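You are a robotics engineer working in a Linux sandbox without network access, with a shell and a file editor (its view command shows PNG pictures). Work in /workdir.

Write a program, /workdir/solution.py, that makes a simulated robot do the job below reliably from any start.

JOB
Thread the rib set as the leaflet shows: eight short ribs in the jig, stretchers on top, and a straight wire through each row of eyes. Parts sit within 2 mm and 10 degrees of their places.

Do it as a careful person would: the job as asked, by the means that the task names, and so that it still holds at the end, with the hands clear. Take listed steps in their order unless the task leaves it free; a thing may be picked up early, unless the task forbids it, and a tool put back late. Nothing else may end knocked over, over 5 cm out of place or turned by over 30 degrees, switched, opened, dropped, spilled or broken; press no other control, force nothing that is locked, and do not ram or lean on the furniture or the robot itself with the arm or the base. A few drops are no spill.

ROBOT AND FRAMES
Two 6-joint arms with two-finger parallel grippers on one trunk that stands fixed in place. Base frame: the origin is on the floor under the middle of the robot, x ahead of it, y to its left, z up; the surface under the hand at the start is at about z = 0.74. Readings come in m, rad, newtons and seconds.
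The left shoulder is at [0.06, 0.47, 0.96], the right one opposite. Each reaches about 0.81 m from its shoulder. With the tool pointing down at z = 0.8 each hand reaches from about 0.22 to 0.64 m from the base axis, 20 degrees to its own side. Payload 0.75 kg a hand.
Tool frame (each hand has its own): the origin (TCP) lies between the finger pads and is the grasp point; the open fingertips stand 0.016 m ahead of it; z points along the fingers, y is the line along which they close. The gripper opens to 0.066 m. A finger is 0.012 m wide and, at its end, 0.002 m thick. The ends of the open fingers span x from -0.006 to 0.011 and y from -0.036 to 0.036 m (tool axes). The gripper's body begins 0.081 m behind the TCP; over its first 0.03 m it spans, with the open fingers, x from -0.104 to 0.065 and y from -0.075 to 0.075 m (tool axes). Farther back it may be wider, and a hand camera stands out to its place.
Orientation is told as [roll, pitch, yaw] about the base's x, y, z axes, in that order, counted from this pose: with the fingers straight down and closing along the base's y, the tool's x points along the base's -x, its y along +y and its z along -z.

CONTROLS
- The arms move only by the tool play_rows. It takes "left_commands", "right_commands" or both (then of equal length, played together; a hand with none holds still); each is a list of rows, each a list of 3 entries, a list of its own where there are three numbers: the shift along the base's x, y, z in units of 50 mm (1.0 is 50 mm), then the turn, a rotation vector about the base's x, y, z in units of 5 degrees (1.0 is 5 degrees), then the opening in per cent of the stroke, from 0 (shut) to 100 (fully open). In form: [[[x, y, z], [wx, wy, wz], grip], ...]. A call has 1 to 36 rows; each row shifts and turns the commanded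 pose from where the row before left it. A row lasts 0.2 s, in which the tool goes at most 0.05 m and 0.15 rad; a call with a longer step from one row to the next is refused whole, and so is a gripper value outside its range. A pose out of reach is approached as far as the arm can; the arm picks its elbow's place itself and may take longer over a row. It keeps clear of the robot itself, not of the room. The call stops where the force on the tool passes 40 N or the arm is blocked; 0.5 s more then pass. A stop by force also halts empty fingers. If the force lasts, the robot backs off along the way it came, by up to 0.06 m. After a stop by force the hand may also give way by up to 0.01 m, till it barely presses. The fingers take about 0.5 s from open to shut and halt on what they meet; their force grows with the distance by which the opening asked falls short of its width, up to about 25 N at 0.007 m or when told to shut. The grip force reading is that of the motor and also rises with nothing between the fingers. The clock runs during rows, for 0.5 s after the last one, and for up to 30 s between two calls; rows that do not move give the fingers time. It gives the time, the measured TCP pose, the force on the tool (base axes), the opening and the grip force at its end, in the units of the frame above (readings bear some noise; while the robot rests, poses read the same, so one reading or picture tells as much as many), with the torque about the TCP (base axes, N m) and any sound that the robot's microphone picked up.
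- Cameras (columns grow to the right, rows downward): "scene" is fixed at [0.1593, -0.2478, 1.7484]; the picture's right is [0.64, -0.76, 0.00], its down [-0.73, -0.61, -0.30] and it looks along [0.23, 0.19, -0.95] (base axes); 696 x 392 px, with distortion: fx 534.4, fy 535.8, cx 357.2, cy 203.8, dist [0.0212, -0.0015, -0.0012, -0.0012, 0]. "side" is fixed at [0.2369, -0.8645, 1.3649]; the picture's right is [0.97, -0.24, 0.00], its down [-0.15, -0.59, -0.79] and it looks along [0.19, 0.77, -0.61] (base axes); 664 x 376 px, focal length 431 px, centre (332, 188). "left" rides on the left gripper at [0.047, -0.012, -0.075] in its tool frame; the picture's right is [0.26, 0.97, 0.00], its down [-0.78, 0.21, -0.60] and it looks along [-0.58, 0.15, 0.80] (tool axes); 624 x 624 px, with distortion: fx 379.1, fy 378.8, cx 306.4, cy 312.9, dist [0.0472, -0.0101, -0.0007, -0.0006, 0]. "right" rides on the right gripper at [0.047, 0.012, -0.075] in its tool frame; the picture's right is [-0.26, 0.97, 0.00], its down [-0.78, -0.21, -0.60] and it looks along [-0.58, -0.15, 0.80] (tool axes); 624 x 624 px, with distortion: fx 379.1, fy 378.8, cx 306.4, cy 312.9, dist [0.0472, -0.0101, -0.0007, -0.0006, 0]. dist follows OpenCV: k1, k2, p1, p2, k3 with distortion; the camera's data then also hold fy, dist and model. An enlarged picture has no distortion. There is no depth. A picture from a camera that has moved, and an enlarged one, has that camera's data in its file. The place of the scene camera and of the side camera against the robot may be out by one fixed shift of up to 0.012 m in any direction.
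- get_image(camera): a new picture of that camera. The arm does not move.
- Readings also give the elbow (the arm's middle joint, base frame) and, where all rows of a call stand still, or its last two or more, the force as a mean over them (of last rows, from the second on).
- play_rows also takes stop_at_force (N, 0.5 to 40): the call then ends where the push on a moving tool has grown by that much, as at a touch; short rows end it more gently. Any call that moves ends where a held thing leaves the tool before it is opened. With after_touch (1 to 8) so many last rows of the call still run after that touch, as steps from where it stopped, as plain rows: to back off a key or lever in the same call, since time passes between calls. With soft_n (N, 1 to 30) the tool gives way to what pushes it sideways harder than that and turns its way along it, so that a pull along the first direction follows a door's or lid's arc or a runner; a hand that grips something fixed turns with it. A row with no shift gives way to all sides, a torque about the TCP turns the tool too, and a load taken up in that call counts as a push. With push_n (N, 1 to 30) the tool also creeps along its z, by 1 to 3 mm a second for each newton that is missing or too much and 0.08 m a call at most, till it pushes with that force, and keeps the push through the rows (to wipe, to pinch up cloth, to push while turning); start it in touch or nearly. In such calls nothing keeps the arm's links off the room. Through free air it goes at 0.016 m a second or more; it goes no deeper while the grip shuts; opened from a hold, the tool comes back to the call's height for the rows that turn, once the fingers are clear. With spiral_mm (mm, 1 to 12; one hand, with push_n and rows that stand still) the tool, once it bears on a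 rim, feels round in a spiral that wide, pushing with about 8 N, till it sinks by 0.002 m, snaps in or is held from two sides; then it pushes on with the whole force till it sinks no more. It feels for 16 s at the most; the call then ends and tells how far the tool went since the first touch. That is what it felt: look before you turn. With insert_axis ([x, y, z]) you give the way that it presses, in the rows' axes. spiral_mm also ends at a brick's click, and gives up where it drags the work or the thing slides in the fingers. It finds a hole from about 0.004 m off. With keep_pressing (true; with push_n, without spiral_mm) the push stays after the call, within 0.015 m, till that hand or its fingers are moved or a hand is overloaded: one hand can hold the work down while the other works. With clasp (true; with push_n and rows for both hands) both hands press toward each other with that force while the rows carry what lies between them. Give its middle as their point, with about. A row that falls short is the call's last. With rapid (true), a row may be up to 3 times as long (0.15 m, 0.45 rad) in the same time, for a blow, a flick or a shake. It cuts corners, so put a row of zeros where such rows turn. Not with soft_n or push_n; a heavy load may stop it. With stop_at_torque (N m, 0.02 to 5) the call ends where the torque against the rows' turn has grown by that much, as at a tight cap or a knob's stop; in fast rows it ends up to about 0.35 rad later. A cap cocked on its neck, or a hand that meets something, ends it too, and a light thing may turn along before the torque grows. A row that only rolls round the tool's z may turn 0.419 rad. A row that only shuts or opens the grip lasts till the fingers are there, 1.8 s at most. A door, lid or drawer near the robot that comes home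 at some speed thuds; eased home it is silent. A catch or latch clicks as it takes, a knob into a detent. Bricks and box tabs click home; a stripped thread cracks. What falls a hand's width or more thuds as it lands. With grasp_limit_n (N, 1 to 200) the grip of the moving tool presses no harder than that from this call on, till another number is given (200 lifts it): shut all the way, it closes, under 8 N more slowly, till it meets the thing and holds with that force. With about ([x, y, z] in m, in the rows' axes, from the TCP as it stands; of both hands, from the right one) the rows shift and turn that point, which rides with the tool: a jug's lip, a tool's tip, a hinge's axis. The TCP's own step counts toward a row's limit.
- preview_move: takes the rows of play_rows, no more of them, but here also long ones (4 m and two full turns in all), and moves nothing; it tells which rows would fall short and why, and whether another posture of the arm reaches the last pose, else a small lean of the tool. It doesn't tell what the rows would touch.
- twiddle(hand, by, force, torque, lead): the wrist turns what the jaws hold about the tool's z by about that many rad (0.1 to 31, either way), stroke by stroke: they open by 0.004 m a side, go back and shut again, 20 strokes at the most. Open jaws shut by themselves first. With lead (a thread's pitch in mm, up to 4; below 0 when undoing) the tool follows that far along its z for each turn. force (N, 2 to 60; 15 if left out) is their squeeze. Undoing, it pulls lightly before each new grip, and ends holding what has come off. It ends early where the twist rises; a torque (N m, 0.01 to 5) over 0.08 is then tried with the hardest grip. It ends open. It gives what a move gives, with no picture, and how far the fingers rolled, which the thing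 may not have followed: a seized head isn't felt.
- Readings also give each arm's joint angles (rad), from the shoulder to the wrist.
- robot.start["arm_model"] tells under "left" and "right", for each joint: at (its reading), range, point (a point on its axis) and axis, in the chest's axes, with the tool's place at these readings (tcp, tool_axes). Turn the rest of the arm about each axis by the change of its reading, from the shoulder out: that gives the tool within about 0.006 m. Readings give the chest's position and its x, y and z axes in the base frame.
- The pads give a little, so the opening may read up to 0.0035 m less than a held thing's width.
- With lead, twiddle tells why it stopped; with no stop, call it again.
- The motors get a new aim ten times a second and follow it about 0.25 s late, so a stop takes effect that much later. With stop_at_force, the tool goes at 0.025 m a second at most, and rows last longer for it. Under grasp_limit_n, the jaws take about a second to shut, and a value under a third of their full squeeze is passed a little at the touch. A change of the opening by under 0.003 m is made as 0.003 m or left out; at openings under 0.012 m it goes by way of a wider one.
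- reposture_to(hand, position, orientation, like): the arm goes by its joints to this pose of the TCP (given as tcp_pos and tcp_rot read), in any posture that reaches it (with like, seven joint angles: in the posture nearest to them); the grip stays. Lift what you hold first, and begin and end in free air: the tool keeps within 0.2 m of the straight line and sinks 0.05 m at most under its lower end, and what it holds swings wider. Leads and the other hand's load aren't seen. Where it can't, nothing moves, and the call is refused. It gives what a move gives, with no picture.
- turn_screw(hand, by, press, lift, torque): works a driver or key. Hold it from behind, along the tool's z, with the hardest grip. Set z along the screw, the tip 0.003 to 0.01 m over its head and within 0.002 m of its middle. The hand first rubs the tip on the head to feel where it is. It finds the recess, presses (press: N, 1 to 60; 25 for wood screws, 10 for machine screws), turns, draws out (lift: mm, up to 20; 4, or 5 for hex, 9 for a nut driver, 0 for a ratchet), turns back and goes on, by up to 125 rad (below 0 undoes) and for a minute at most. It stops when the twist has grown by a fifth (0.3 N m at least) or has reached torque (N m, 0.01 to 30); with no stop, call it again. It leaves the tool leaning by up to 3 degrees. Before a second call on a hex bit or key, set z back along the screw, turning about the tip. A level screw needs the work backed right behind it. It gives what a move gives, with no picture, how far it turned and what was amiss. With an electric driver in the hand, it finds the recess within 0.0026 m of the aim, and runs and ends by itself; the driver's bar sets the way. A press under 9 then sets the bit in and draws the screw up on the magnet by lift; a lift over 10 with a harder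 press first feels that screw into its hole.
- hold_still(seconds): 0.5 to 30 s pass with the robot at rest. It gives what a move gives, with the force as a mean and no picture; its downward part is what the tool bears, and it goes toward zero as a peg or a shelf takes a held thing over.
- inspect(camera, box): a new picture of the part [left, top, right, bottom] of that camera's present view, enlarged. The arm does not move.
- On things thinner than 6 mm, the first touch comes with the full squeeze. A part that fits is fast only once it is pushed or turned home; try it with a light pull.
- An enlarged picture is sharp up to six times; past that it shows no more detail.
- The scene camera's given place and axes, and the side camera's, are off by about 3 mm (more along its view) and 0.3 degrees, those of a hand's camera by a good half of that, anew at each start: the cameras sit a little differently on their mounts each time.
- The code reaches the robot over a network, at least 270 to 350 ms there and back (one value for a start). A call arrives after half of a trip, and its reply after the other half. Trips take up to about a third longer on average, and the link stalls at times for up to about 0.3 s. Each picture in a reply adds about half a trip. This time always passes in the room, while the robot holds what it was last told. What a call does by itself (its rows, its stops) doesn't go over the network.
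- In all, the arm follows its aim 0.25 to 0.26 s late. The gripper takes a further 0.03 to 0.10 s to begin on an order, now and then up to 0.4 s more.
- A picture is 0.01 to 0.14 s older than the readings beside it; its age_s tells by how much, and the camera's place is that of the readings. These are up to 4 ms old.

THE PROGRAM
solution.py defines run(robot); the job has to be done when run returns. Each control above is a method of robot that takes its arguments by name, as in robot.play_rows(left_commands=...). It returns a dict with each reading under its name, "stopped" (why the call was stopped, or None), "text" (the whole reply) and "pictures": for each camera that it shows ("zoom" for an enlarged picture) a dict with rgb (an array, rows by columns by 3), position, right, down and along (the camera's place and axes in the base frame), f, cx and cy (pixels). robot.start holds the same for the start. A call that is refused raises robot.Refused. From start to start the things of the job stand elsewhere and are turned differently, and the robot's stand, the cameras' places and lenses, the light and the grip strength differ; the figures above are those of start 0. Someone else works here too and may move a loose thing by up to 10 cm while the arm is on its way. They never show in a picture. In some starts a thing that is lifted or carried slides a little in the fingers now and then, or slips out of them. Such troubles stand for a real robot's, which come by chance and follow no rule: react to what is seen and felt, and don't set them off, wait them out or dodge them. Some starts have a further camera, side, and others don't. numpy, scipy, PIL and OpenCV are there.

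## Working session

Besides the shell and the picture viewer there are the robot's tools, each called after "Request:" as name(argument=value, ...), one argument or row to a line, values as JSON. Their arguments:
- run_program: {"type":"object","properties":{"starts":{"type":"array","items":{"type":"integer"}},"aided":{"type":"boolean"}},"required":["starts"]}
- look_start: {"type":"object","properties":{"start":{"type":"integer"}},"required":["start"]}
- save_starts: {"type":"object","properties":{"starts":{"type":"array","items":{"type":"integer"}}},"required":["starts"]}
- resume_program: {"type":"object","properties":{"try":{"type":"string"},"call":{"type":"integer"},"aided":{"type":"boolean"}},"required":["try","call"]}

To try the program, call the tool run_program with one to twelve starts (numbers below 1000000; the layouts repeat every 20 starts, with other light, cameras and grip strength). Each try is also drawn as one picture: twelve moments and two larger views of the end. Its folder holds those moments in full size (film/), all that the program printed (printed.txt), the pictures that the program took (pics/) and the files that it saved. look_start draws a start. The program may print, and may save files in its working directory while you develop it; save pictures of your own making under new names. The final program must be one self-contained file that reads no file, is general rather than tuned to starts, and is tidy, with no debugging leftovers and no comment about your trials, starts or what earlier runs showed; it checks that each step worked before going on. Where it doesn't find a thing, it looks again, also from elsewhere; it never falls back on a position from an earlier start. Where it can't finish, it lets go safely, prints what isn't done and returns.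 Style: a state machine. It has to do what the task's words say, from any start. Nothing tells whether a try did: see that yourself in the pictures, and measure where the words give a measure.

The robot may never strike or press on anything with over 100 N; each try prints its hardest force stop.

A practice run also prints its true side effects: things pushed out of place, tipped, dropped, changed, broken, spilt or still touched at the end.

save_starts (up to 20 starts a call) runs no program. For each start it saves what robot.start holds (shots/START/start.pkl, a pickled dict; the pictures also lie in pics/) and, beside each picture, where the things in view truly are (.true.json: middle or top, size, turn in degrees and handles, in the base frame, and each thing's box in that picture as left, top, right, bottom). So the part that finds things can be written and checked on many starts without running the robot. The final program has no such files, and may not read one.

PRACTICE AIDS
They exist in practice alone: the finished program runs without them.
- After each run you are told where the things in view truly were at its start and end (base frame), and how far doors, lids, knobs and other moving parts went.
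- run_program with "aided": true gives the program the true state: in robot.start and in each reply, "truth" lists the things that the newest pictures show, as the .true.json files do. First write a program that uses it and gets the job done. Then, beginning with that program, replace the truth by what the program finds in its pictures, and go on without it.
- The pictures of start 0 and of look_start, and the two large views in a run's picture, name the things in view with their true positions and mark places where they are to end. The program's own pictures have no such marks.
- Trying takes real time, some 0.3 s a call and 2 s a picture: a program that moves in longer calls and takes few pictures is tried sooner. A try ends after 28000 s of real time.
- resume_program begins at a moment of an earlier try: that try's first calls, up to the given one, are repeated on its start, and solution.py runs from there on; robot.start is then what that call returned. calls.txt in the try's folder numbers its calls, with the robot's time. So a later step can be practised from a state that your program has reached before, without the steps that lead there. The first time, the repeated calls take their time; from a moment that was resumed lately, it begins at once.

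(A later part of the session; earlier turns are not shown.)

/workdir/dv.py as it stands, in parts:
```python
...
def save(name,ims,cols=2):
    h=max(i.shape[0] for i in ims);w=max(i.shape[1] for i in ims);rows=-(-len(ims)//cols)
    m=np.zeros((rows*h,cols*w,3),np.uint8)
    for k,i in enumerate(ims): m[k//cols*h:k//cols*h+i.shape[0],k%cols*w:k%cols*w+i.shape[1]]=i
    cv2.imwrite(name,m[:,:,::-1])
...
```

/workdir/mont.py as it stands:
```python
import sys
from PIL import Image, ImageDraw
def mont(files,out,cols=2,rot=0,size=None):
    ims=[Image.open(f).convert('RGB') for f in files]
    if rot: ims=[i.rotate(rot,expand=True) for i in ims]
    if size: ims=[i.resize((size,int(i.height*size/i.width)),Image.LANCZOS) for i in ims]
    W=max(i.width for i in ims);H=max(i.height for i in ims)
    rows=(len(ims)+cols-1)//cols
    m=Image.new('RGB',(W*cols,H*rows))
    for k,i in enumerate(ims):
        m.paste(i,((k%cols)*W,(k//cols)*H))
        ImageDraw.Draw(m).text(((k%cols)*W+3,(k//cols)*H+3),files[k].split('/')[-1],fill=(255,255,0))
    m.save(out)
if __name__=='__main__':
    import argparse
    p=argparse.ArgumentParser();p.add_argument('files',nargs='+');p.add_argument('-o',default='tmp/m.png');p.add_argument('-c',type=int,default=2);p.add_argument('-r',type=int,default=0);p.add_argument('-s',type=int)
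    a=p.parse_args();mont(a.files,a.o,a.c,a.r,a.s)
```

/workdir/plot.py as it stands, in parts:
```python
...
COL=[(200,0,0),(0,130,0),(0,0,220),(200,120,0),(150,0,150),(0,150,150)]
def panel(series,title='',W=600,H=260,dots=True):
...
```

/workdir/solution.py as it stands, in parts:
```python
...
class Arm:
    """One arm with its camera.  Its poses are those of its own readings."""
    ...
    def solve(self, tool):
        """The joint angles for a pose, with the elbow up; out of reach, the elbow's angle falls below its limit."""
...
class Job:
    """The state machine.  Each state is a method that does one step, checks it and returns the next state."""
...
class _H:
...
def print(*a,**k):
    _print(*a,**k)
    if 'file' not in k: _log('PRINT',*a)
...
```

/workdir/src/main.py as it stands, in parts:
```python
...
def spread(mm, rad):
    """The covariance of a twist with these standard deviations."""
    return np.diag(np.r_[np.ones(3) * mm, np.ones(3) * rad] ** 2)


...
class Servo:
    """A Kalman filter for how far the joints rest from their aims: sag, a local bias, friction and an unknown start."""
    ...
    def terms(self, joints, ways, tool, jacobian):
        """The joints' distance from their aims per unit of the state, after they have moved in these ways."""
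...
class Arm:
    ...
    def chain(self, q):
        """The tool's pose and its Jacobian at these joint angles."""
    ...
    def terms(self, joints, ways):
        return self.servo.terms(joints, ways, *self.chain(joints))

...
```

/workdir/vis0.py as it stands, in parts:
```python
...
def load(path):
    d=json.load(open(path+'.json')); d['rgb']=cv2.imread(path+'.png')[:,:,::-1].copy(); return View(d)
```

```bash
cd /workdir; cat > replay.py <<'E'
"""Offline replay of a recorded try with that try's own solution.py; returns module and events."""
import sys,os,glob,pickle,json,importlib.util,cv2,numpy as np
def loadpic(path):
    d=json.load(open(path+'.json')); d['rgb']=cv2.imread(path+'.png')[:,:,::-1].copy(); return d
class End(BaseException): pass
class Fake:
    class Refused(Exception): pass
    def __init__(s,run):
        s.dir=f'/workdir/runs/{run}'; s.start,s.calls=pickle.load(open(s.dir+'/calls.pkl','rb')); s.n=0
        files=sorted(f[:-4] for f in glob.glob(s.dir+'/pics/*.png'))
        files.sort(key=lambda f:int(os.path.basename(f).split('_')[0]))
        s.start=dict(s.start,pictures={f.split('_')[-1]:loadpic(f) for f in files if os.path.basename(f).startswith('000_')})
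        s.files=[f for f in files if not os.path.basename(f).startswith('000_')]
        s.picof={}; k=0
        for n,(fn,_,rep) in enumerate(s.calls,1):
            if rep.get('pictures'): s.picof[n]=s.files[k] if k<len(s.files) else None; k+=1
    def __getattr__(s,name):
        def call(**k):
            if s.n>=len(s.calls): raise End()
            fn,kk,rep=s.calls[s.n]; s.n+=1
            if fn!=name: print('diverged at',s.n,fn,name); raise End()
            if rep.get('pictures'): rep=dict(rep,pictures={c:loadpic(s.picof[s.n]) for c in rep['pictures']})
            return rep
        return call
def module(path):
    spec=importlib.util.spec_from_file_location('m',path); m=importlib.util.module_from_spec(spec); spec.loader.exec_module(m); return m
E
cat > t9.py <<'E'
from replay import *
os.makedirs('tmp/rp',exist_ok=True)
for run in sys.argv[1:]:
    os.chdir('/workdir/tmp/rp'); m=module(f'/workdir/runs/{run}/solution.py'); m._H.overlays=False
    f=Fake(run); ev=[]
    mv=m.Arm.move
    def move(s,*g,pace=36.,free=True):
        b=s.joints; mv(s,*g,pace=pace,free=free)
        ev.append(dict(arm=s.name,n=f.n,before=b,q=s.joints,ways=s.ways.copy(),lag=s.joints-s.solve(s.aim),free=free,goal=s.solve(g[-1]),loaded=s.load is not None))
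    m.Arm.move=move
    try: m.Job(f).run()
    except End: pass
    pickle.dump((f.start if 0 else {k:v for k,v in f.start.items() if k!='pictures'},ev),open(f'/workdir/tmp/ev_{run}.pkl','wb')); print(run,len(ev),f.n)
E
(python3 t9.py 005_start2 & python3 t9.py 005_start0 005_start3; wait) 2>&1 | tail
```

```text
Traceback (most recent call last):
  File "/workdir/t9.py", line 11, in <module>
    try: m.Job(f).run()
         ~~~~~~~~~~~~^^
  File "/workdir/runs/005_start0/solution.py", line 836, in run
    state = state()
  File "/workdir/runs/005_start0/solution.py", line 1108, in f
    _log('STATE',name,'slot',self.slot,[(a.name[0],np.round(g[0,3]),np.round(np.degrees(np.arcsin(g[0,2])))) for a,g in (self.route or [])],'real %.0f'%(_tm.time()-_H.t0)); return orig(self)
                                                                                                                                                                    ^^^^^
AttributeError: type object '_H' has no attribute 't0'. Did you mean: 't'?
```

```bash
cd /workdir; sed -i 's/m._H.overlays=False/m._H.overlays=False; m._H.t0=0/' t9.py; (python3 t9.py 005_start2 & python3 t9.py 005_start0 005_start3; wait) 2>&1 | tail
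cat > t10.py <<'E'
from dv import *
import plot
E=[]
for run in ('005_start2','005_start0','005_start3'):
    s,ev=pickle.load(open(f'tmp/ev_{run}.pkl','rb'))
    for name in ('left','right'):
        e=[x for x in ev if x['arm']==name and x['free']]
        if len(e)>8: E.append((run,name,s,e))
ims=[]
for run,name,s,e in E[:3]:
    r=type('R',(),{})(); r.start=s; arm=Arm(r,name)
    for j in (0,1,2,4):
        ser=[]
        for w in (1,-1):
            pts=[((np.sin(x['q'][1]+.196)*15+7*np.sin(x['q'][1]+x['q'][2])) if j==1 else x['q'][j] if j!=2 else np.sin(x['q'][1]+x['q'][2]),1e3*x['lag'][j]) for x in e if x['ways'][j]==w]
            ser.append(np.array(pts).T)
        import itertools
        im=np.full((260,400,3),255,np.uint8)
        xs=np.r_[ser[0][0],ser[1][0]]; ys=np.r_[ser[0][1],ser[1][1]]
        im=plot.panel([(np.array([xs.min(),xs.min()]),np.array([ys.min(),ys.min()])),(np.array([xs.max()]*2),np.array([ys.max()]*2))],f'{run} {name} q{j+1}',400,260)
        for k,p in enumerate(ser):
            for x,y in p.T: cv2.circle(im,(int(45+(x-xs.min())/np.ptp(xs)*345),int(240-(y-ys.min())/np.ptp(ys)*220)),3,plot.COL[k*2],-1)
        ims.append(im)
save('tmp/m.png',ims,4)
E
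python3 t10.py
```

```text
the rib is not where it was
005_start0 72 108
the rib holder is not where it was
005_start3 17 27
the left arm has no straight way to its goal
005_start2 150 217
```

View /workdir/tmp/m.png

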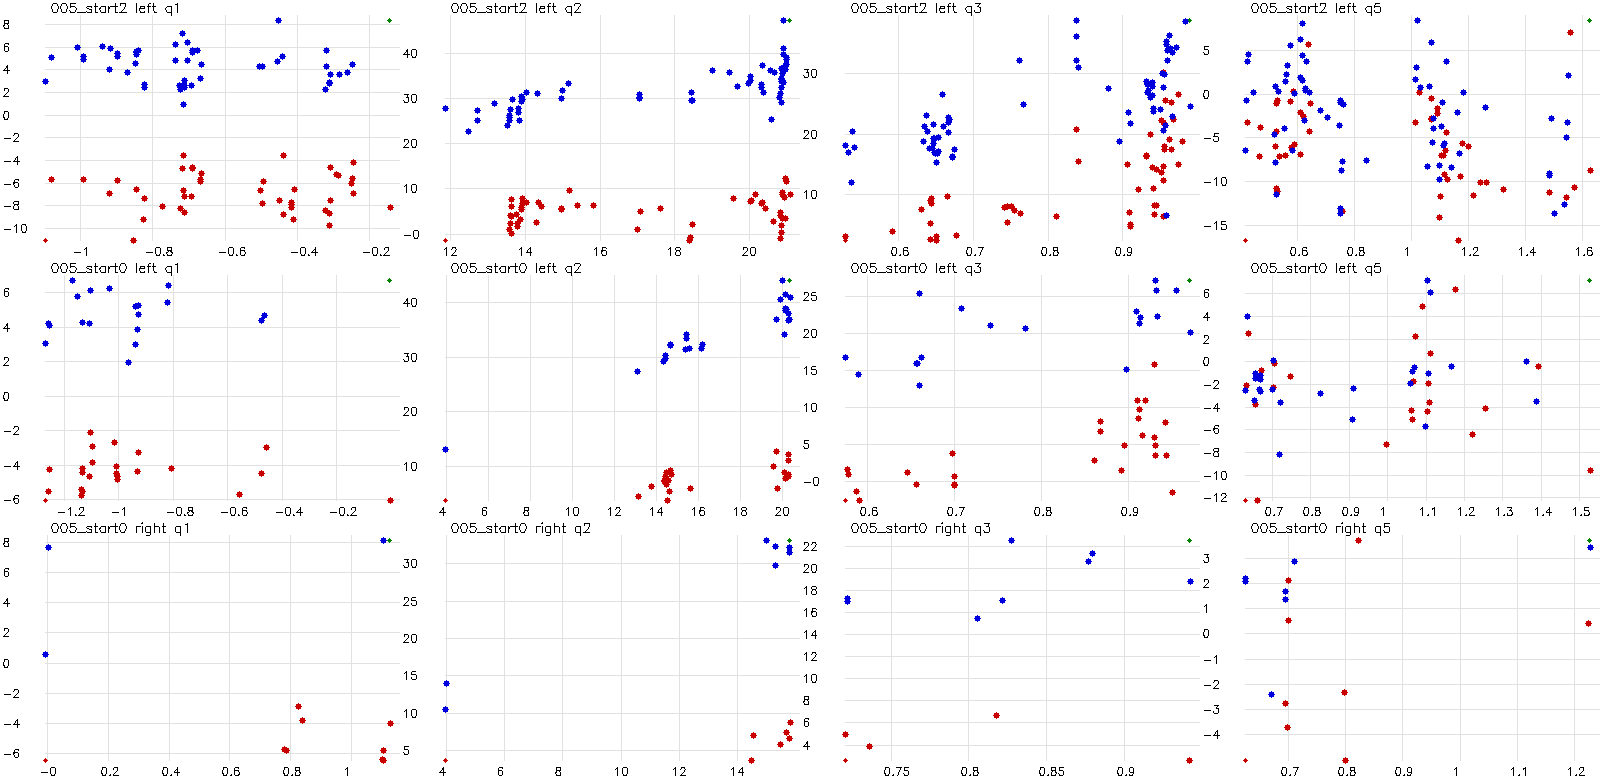

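```bash
cd /workdir; cat > t11.py <<'E'
from dv import *
from scipy.optimize import minimize
E=[]
for run in sys.argv[1:] or ('005_start2','005_start0','005_start3'):
    s,ev=pickle.load(open(f'tmp/ev_{run}.pkl','rb'))
    for name in ('left','right'):
        e=[x for x in ev if x['arm']==name]
        if len(e)>8:
            r=type('R',(),{})(); r.start=s; arm=Arm(r,name)
            for x in e: x['T']=arm.terms(x['q'],x['ways']); x['tool'],x['J']=arm.chain(x['q'])
            E.append((arm,e))
def ev(noise,bias,loc,load,length,verbose=False,white=(0,0)):
    err=[];nll=0
    for arm,e in E:
        st=np.r_[arm.servo.state,np.zeros(8)]; st[23:25]=load[:2]
        P=block_diag(arm.servo.cov,np.diag([load[2]**2]*2),np.diag(loc**2)); P[5:11,5:11]=np.diag(bias**2)
        for x in e:
            k=np.exp(-np.linalg.norm(x['q']-x['before'])/length)
            for sl,sp in ((slice(5,11),bias),(slice(25,31),loc)):
                st[sl]*=k;P[sl]*=k;P[:,sl]*=k;P[sl,sl]+=np.diag(sp**2*(1-k*k))
            if not x['free']: continue
            T=np.c_[x['T'],np.zeros((6,2)),-np.diag(x['ways'])]
            sag=x['T'][:,:5]@np.array([15,7,12,5,7.])
            T[1,23]=-x['ways'][1]*(sag[1]-17)/1e3; T[2,24]=-x['ways'][2]*(sag[2]-9)/1e3
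            mv=x['ways']!=0
            if not mv.any(): continue
            Ji=np.linalg.inv(x['J']); R=np.diag(noise**2)+Ji@spread(white[0],white[1])@Ji.T
            H=T[mv]; r=x['lag'][mv]-H@st; S=H@P@H.T+R[np.ix_(mv,mv)]
            d=r@np.linalg.solve(S,r)
            if x is not e[0]:
                nll+=0.5*np.linalg.slogdet(S*1e6)[1]+(4+mv.sum())/2*np.log1p(d/4)
                full=np.zeros(6);full[mv]=r; err.append(np.r_[x['J']@full,np.linalg.norm(x['q']-x['before'])])
            K=P@H.T@np.linalg.inv(S*max(1,d/(3*mv.sum()))); st=st+K@r; P=P-K@H@P
    err=np.array(err)
    if verbose:
        for lo,hi in((0,.06),(.06,.4),(.4,9)):
            m=(err[:,6]>lo)&(err[:,6]<=hi); print(m.sum(),np.sqrt((err[m,:6]**2).mean(0))*(1,1,1,1e3,1e3,1e3))
        print('nll',nll/len(err),st[17:25]*1e3)
    return nll/len(err)
ev(Servo.NOISE,Servo.BIAS_SPREAD,np.zeros(6)+1e-5,(0,0,1e-4),.8,True)
def un(p): p=np.exp(p); return dict(noise=p[:6]/1e3,bias=p[6:12]/1e3,loc=p[12:18]/1e3,load=p[18:21],length=p[21],white=(p[22],p[23]/1e3))
p0=np.log(np.r_[Servo.NOISE*1e3,Servo.BIAS_SPREAD*1e3,.7,1.5,1.5,.7,.7,1,.4,.4,.2,.8,.3,2])
ev(**un(p0),verbose=True)
r=minimize(lambda p:ev(**un(p))+.003*((p-p0)**2).sum(),p0,method='L-BFGS-B',options=dict(maxiter=25))
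print(np.exp(r.x)); ev(**un(r.x),verbose=True)
E
time python3 t11.py
```

```text
134 [0.84 0.75 1.03 3.18 2.96 2.64]
42 [0.96 0.82 1.63 3.58 4.   2.94]
32 [0.82 1.12 1.5  4.59 4.95 2.75]
nll 10.852272333888639 [4.38 9.41 6.39 1.56 2.66 4.98 0.   0.  ]
134 [0.78 0.7  0.93 2.94 2.78 2.63]
42 [0.87 0.77 1.11 2.98 3.7  2.79]
32 [0.8  1.1  1.31 4.39 3.95 2.58]
nll 8.788073136073312 [  4.45  11.68   6.7    2.02   2.33   4.83 403.77 386.69]
[0.44 0.51 1.2  0.7  1.27 0.58 0.82 1.57 1.1  0.79 1.29 0.67 0.31 0.4  0.66 0.32 0.34 0.41 0.39 0.12 0.1  0.36 0.31 1.82]
134 [0.76 0.68 0.87 2.85 2.7  2.56]
42 [0.86 0.73 1.1  2.87 3.55 2.76]
32 [0.8  1.09 1.3  4.33 4.08 2.61]
nll 8.550623482761548 [  4.29  11.09   6.68   1.83   2.34   4.65 377.34 128.02]
real	0m18.795s
user	0m21.006s
sys	0m0.062s
```

```bash
cd /workdir; cat wh1.py | head -12 | cut -c1-200; python3 - <<'E'
import json,glob
for f in sorted(glob.glob('/workdir/runs/00[234]*/pics/*.json')):
    if 'true' in f: continue
    d=json.load(open(f)); p=d['position']
    if p[1]<-0.15 and p[2]<1.0: print(f[14:],[round(x,2) for x in p],round(d['f']), [k for k in d if k not in('position','right','down','along','f','cx','cy','fy','dist','model')] if 'zoom' in f else '')
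E
```

```text
from models import *
from kin1 import *
hm=handmask(66.)
def wireholder(p,wires=(1,1)):
    S=[(block(-p['WX'],p['WX'],-p['WY'],p['WY'],0,p['wb']),WOOD)];ys=np.array([-1,1])*p['wy']
    for x in (-p['wx'],p['wx']):
        S.append((block(x-p['ww'],x+p['ww'],-p['wL'],p['wL'],p['wb'],p['wf']),WOOD))
        for a,b in zip(np.r_[-p['wL'],ys+p['ws']],np.r_[ys-p['ws'],p['wL']]): S.append((block(x-p['ww'],x+p['ww'],a,b,p['wf'],p['wz'],1.3,(0,0,1.1,1.1)),WOOD))
    for y,s in zip(ys,wires):
        if s: S.append((rod(-108,108,y,p['wzr'],p['wr'],p['wr']),WIRE))
    return S
WP.update(wx=70.5,ws=1,wb=7.6,wz=20,wzr=18,wf=17.4)
003_start0/pics/002_right.json [0.28, -0.16, 0.94] 379 
003_start0/pics/003_zoom.json [0.28, -0.16, 0.94] 1089 ['age_s']
003_start0/pics/005_right.json [0.28, -0.19, 0.89] 379 
003_start0/pics/006_zoom.json [0.28, -0.19, 0.89] 1084 ['age_s']
003_start0/pics/009_right.json [0.29, -0.3, 0.88] 379 
003_start0/pics/010_zoom.json [0.29, -0.3, 0.88] 1691 ['age_s']
003_start0/pics/013_right.json [0.29, -0.33, 0.82] 379 
003_start0/pics/014_zoom.json [0.29, -0.33, 0.82] 1694 ['age_s']
003_start0/pics/015_zoom.json [0.29, -0.33, 0.82] 1698 ['age_s']
003_start0/pics/020_right.json [0.53, -0.33, 0.82] 379 
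003_start0/pics/021_zoom.json [0.53, -0.33, 0.82] 1693 ['age_s']
003_start0/pics/024_right.json [0.53, -0.27, 0.89] 379 
003_start0/pics/025_zoom.json [0.53, -0.27, 0.89] 1694 ['age_s']
003_start0/pics/029_right.json [0.41, -0.17, 0.82] 379 
003_start0/pics/030_zoom.json [0.41, -0.17, 0.82] 1481 ['age_s']
003_start0/pics/034_right.json [0.52, -0.18, 0.9] 379 
003_start0/pics/035_zoom.json [0.52, -0.18, 0.9] 1318 ['age_s']
003_start0/pics/041_right.json [0.42, -0.21, 0.84] 379 
003_start0/pics/042_zoom.json [0.42, -0.21, 0.84] 1484 ['age_s']
003_start0/pics/064_right.json [0.34, -0.32, 0.86] 379 
003_start0/pics/065_zoom.json [0.34, -0.32, 0.86] 1188 ['age_s']
004_start3/pics/356_right.json [0.48, -0.17, 0.88] 379 
004_start3/pics/362_right.json [0.33, -0.21, 0.97] 379 
004_start3/pics/365_right.json [0.34, -0.21, 0.88] 379 
004_start3/pics/367_right.json [0.35, -0.32, 0.91] 379 
004_start3/pics/369_right.json [0.33, -0.42, 0.86] 379 
004_start3/pics/371_right.json [0.4, -0.23, 0.88] 379 
004_start3/pics/373_right.json [0.4, -0.23, 0.97] 379 
```

```bash
cd /workdir; python3 mont.py runs/004_start3/pics/365_right.png runs/004_start3/pics/367_right.png runs/003_start0/pics/064_right.png runs/003_start0/pics/065_zoom.png -c 2 -o tmp/m.png
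```

```text
(no output)
```

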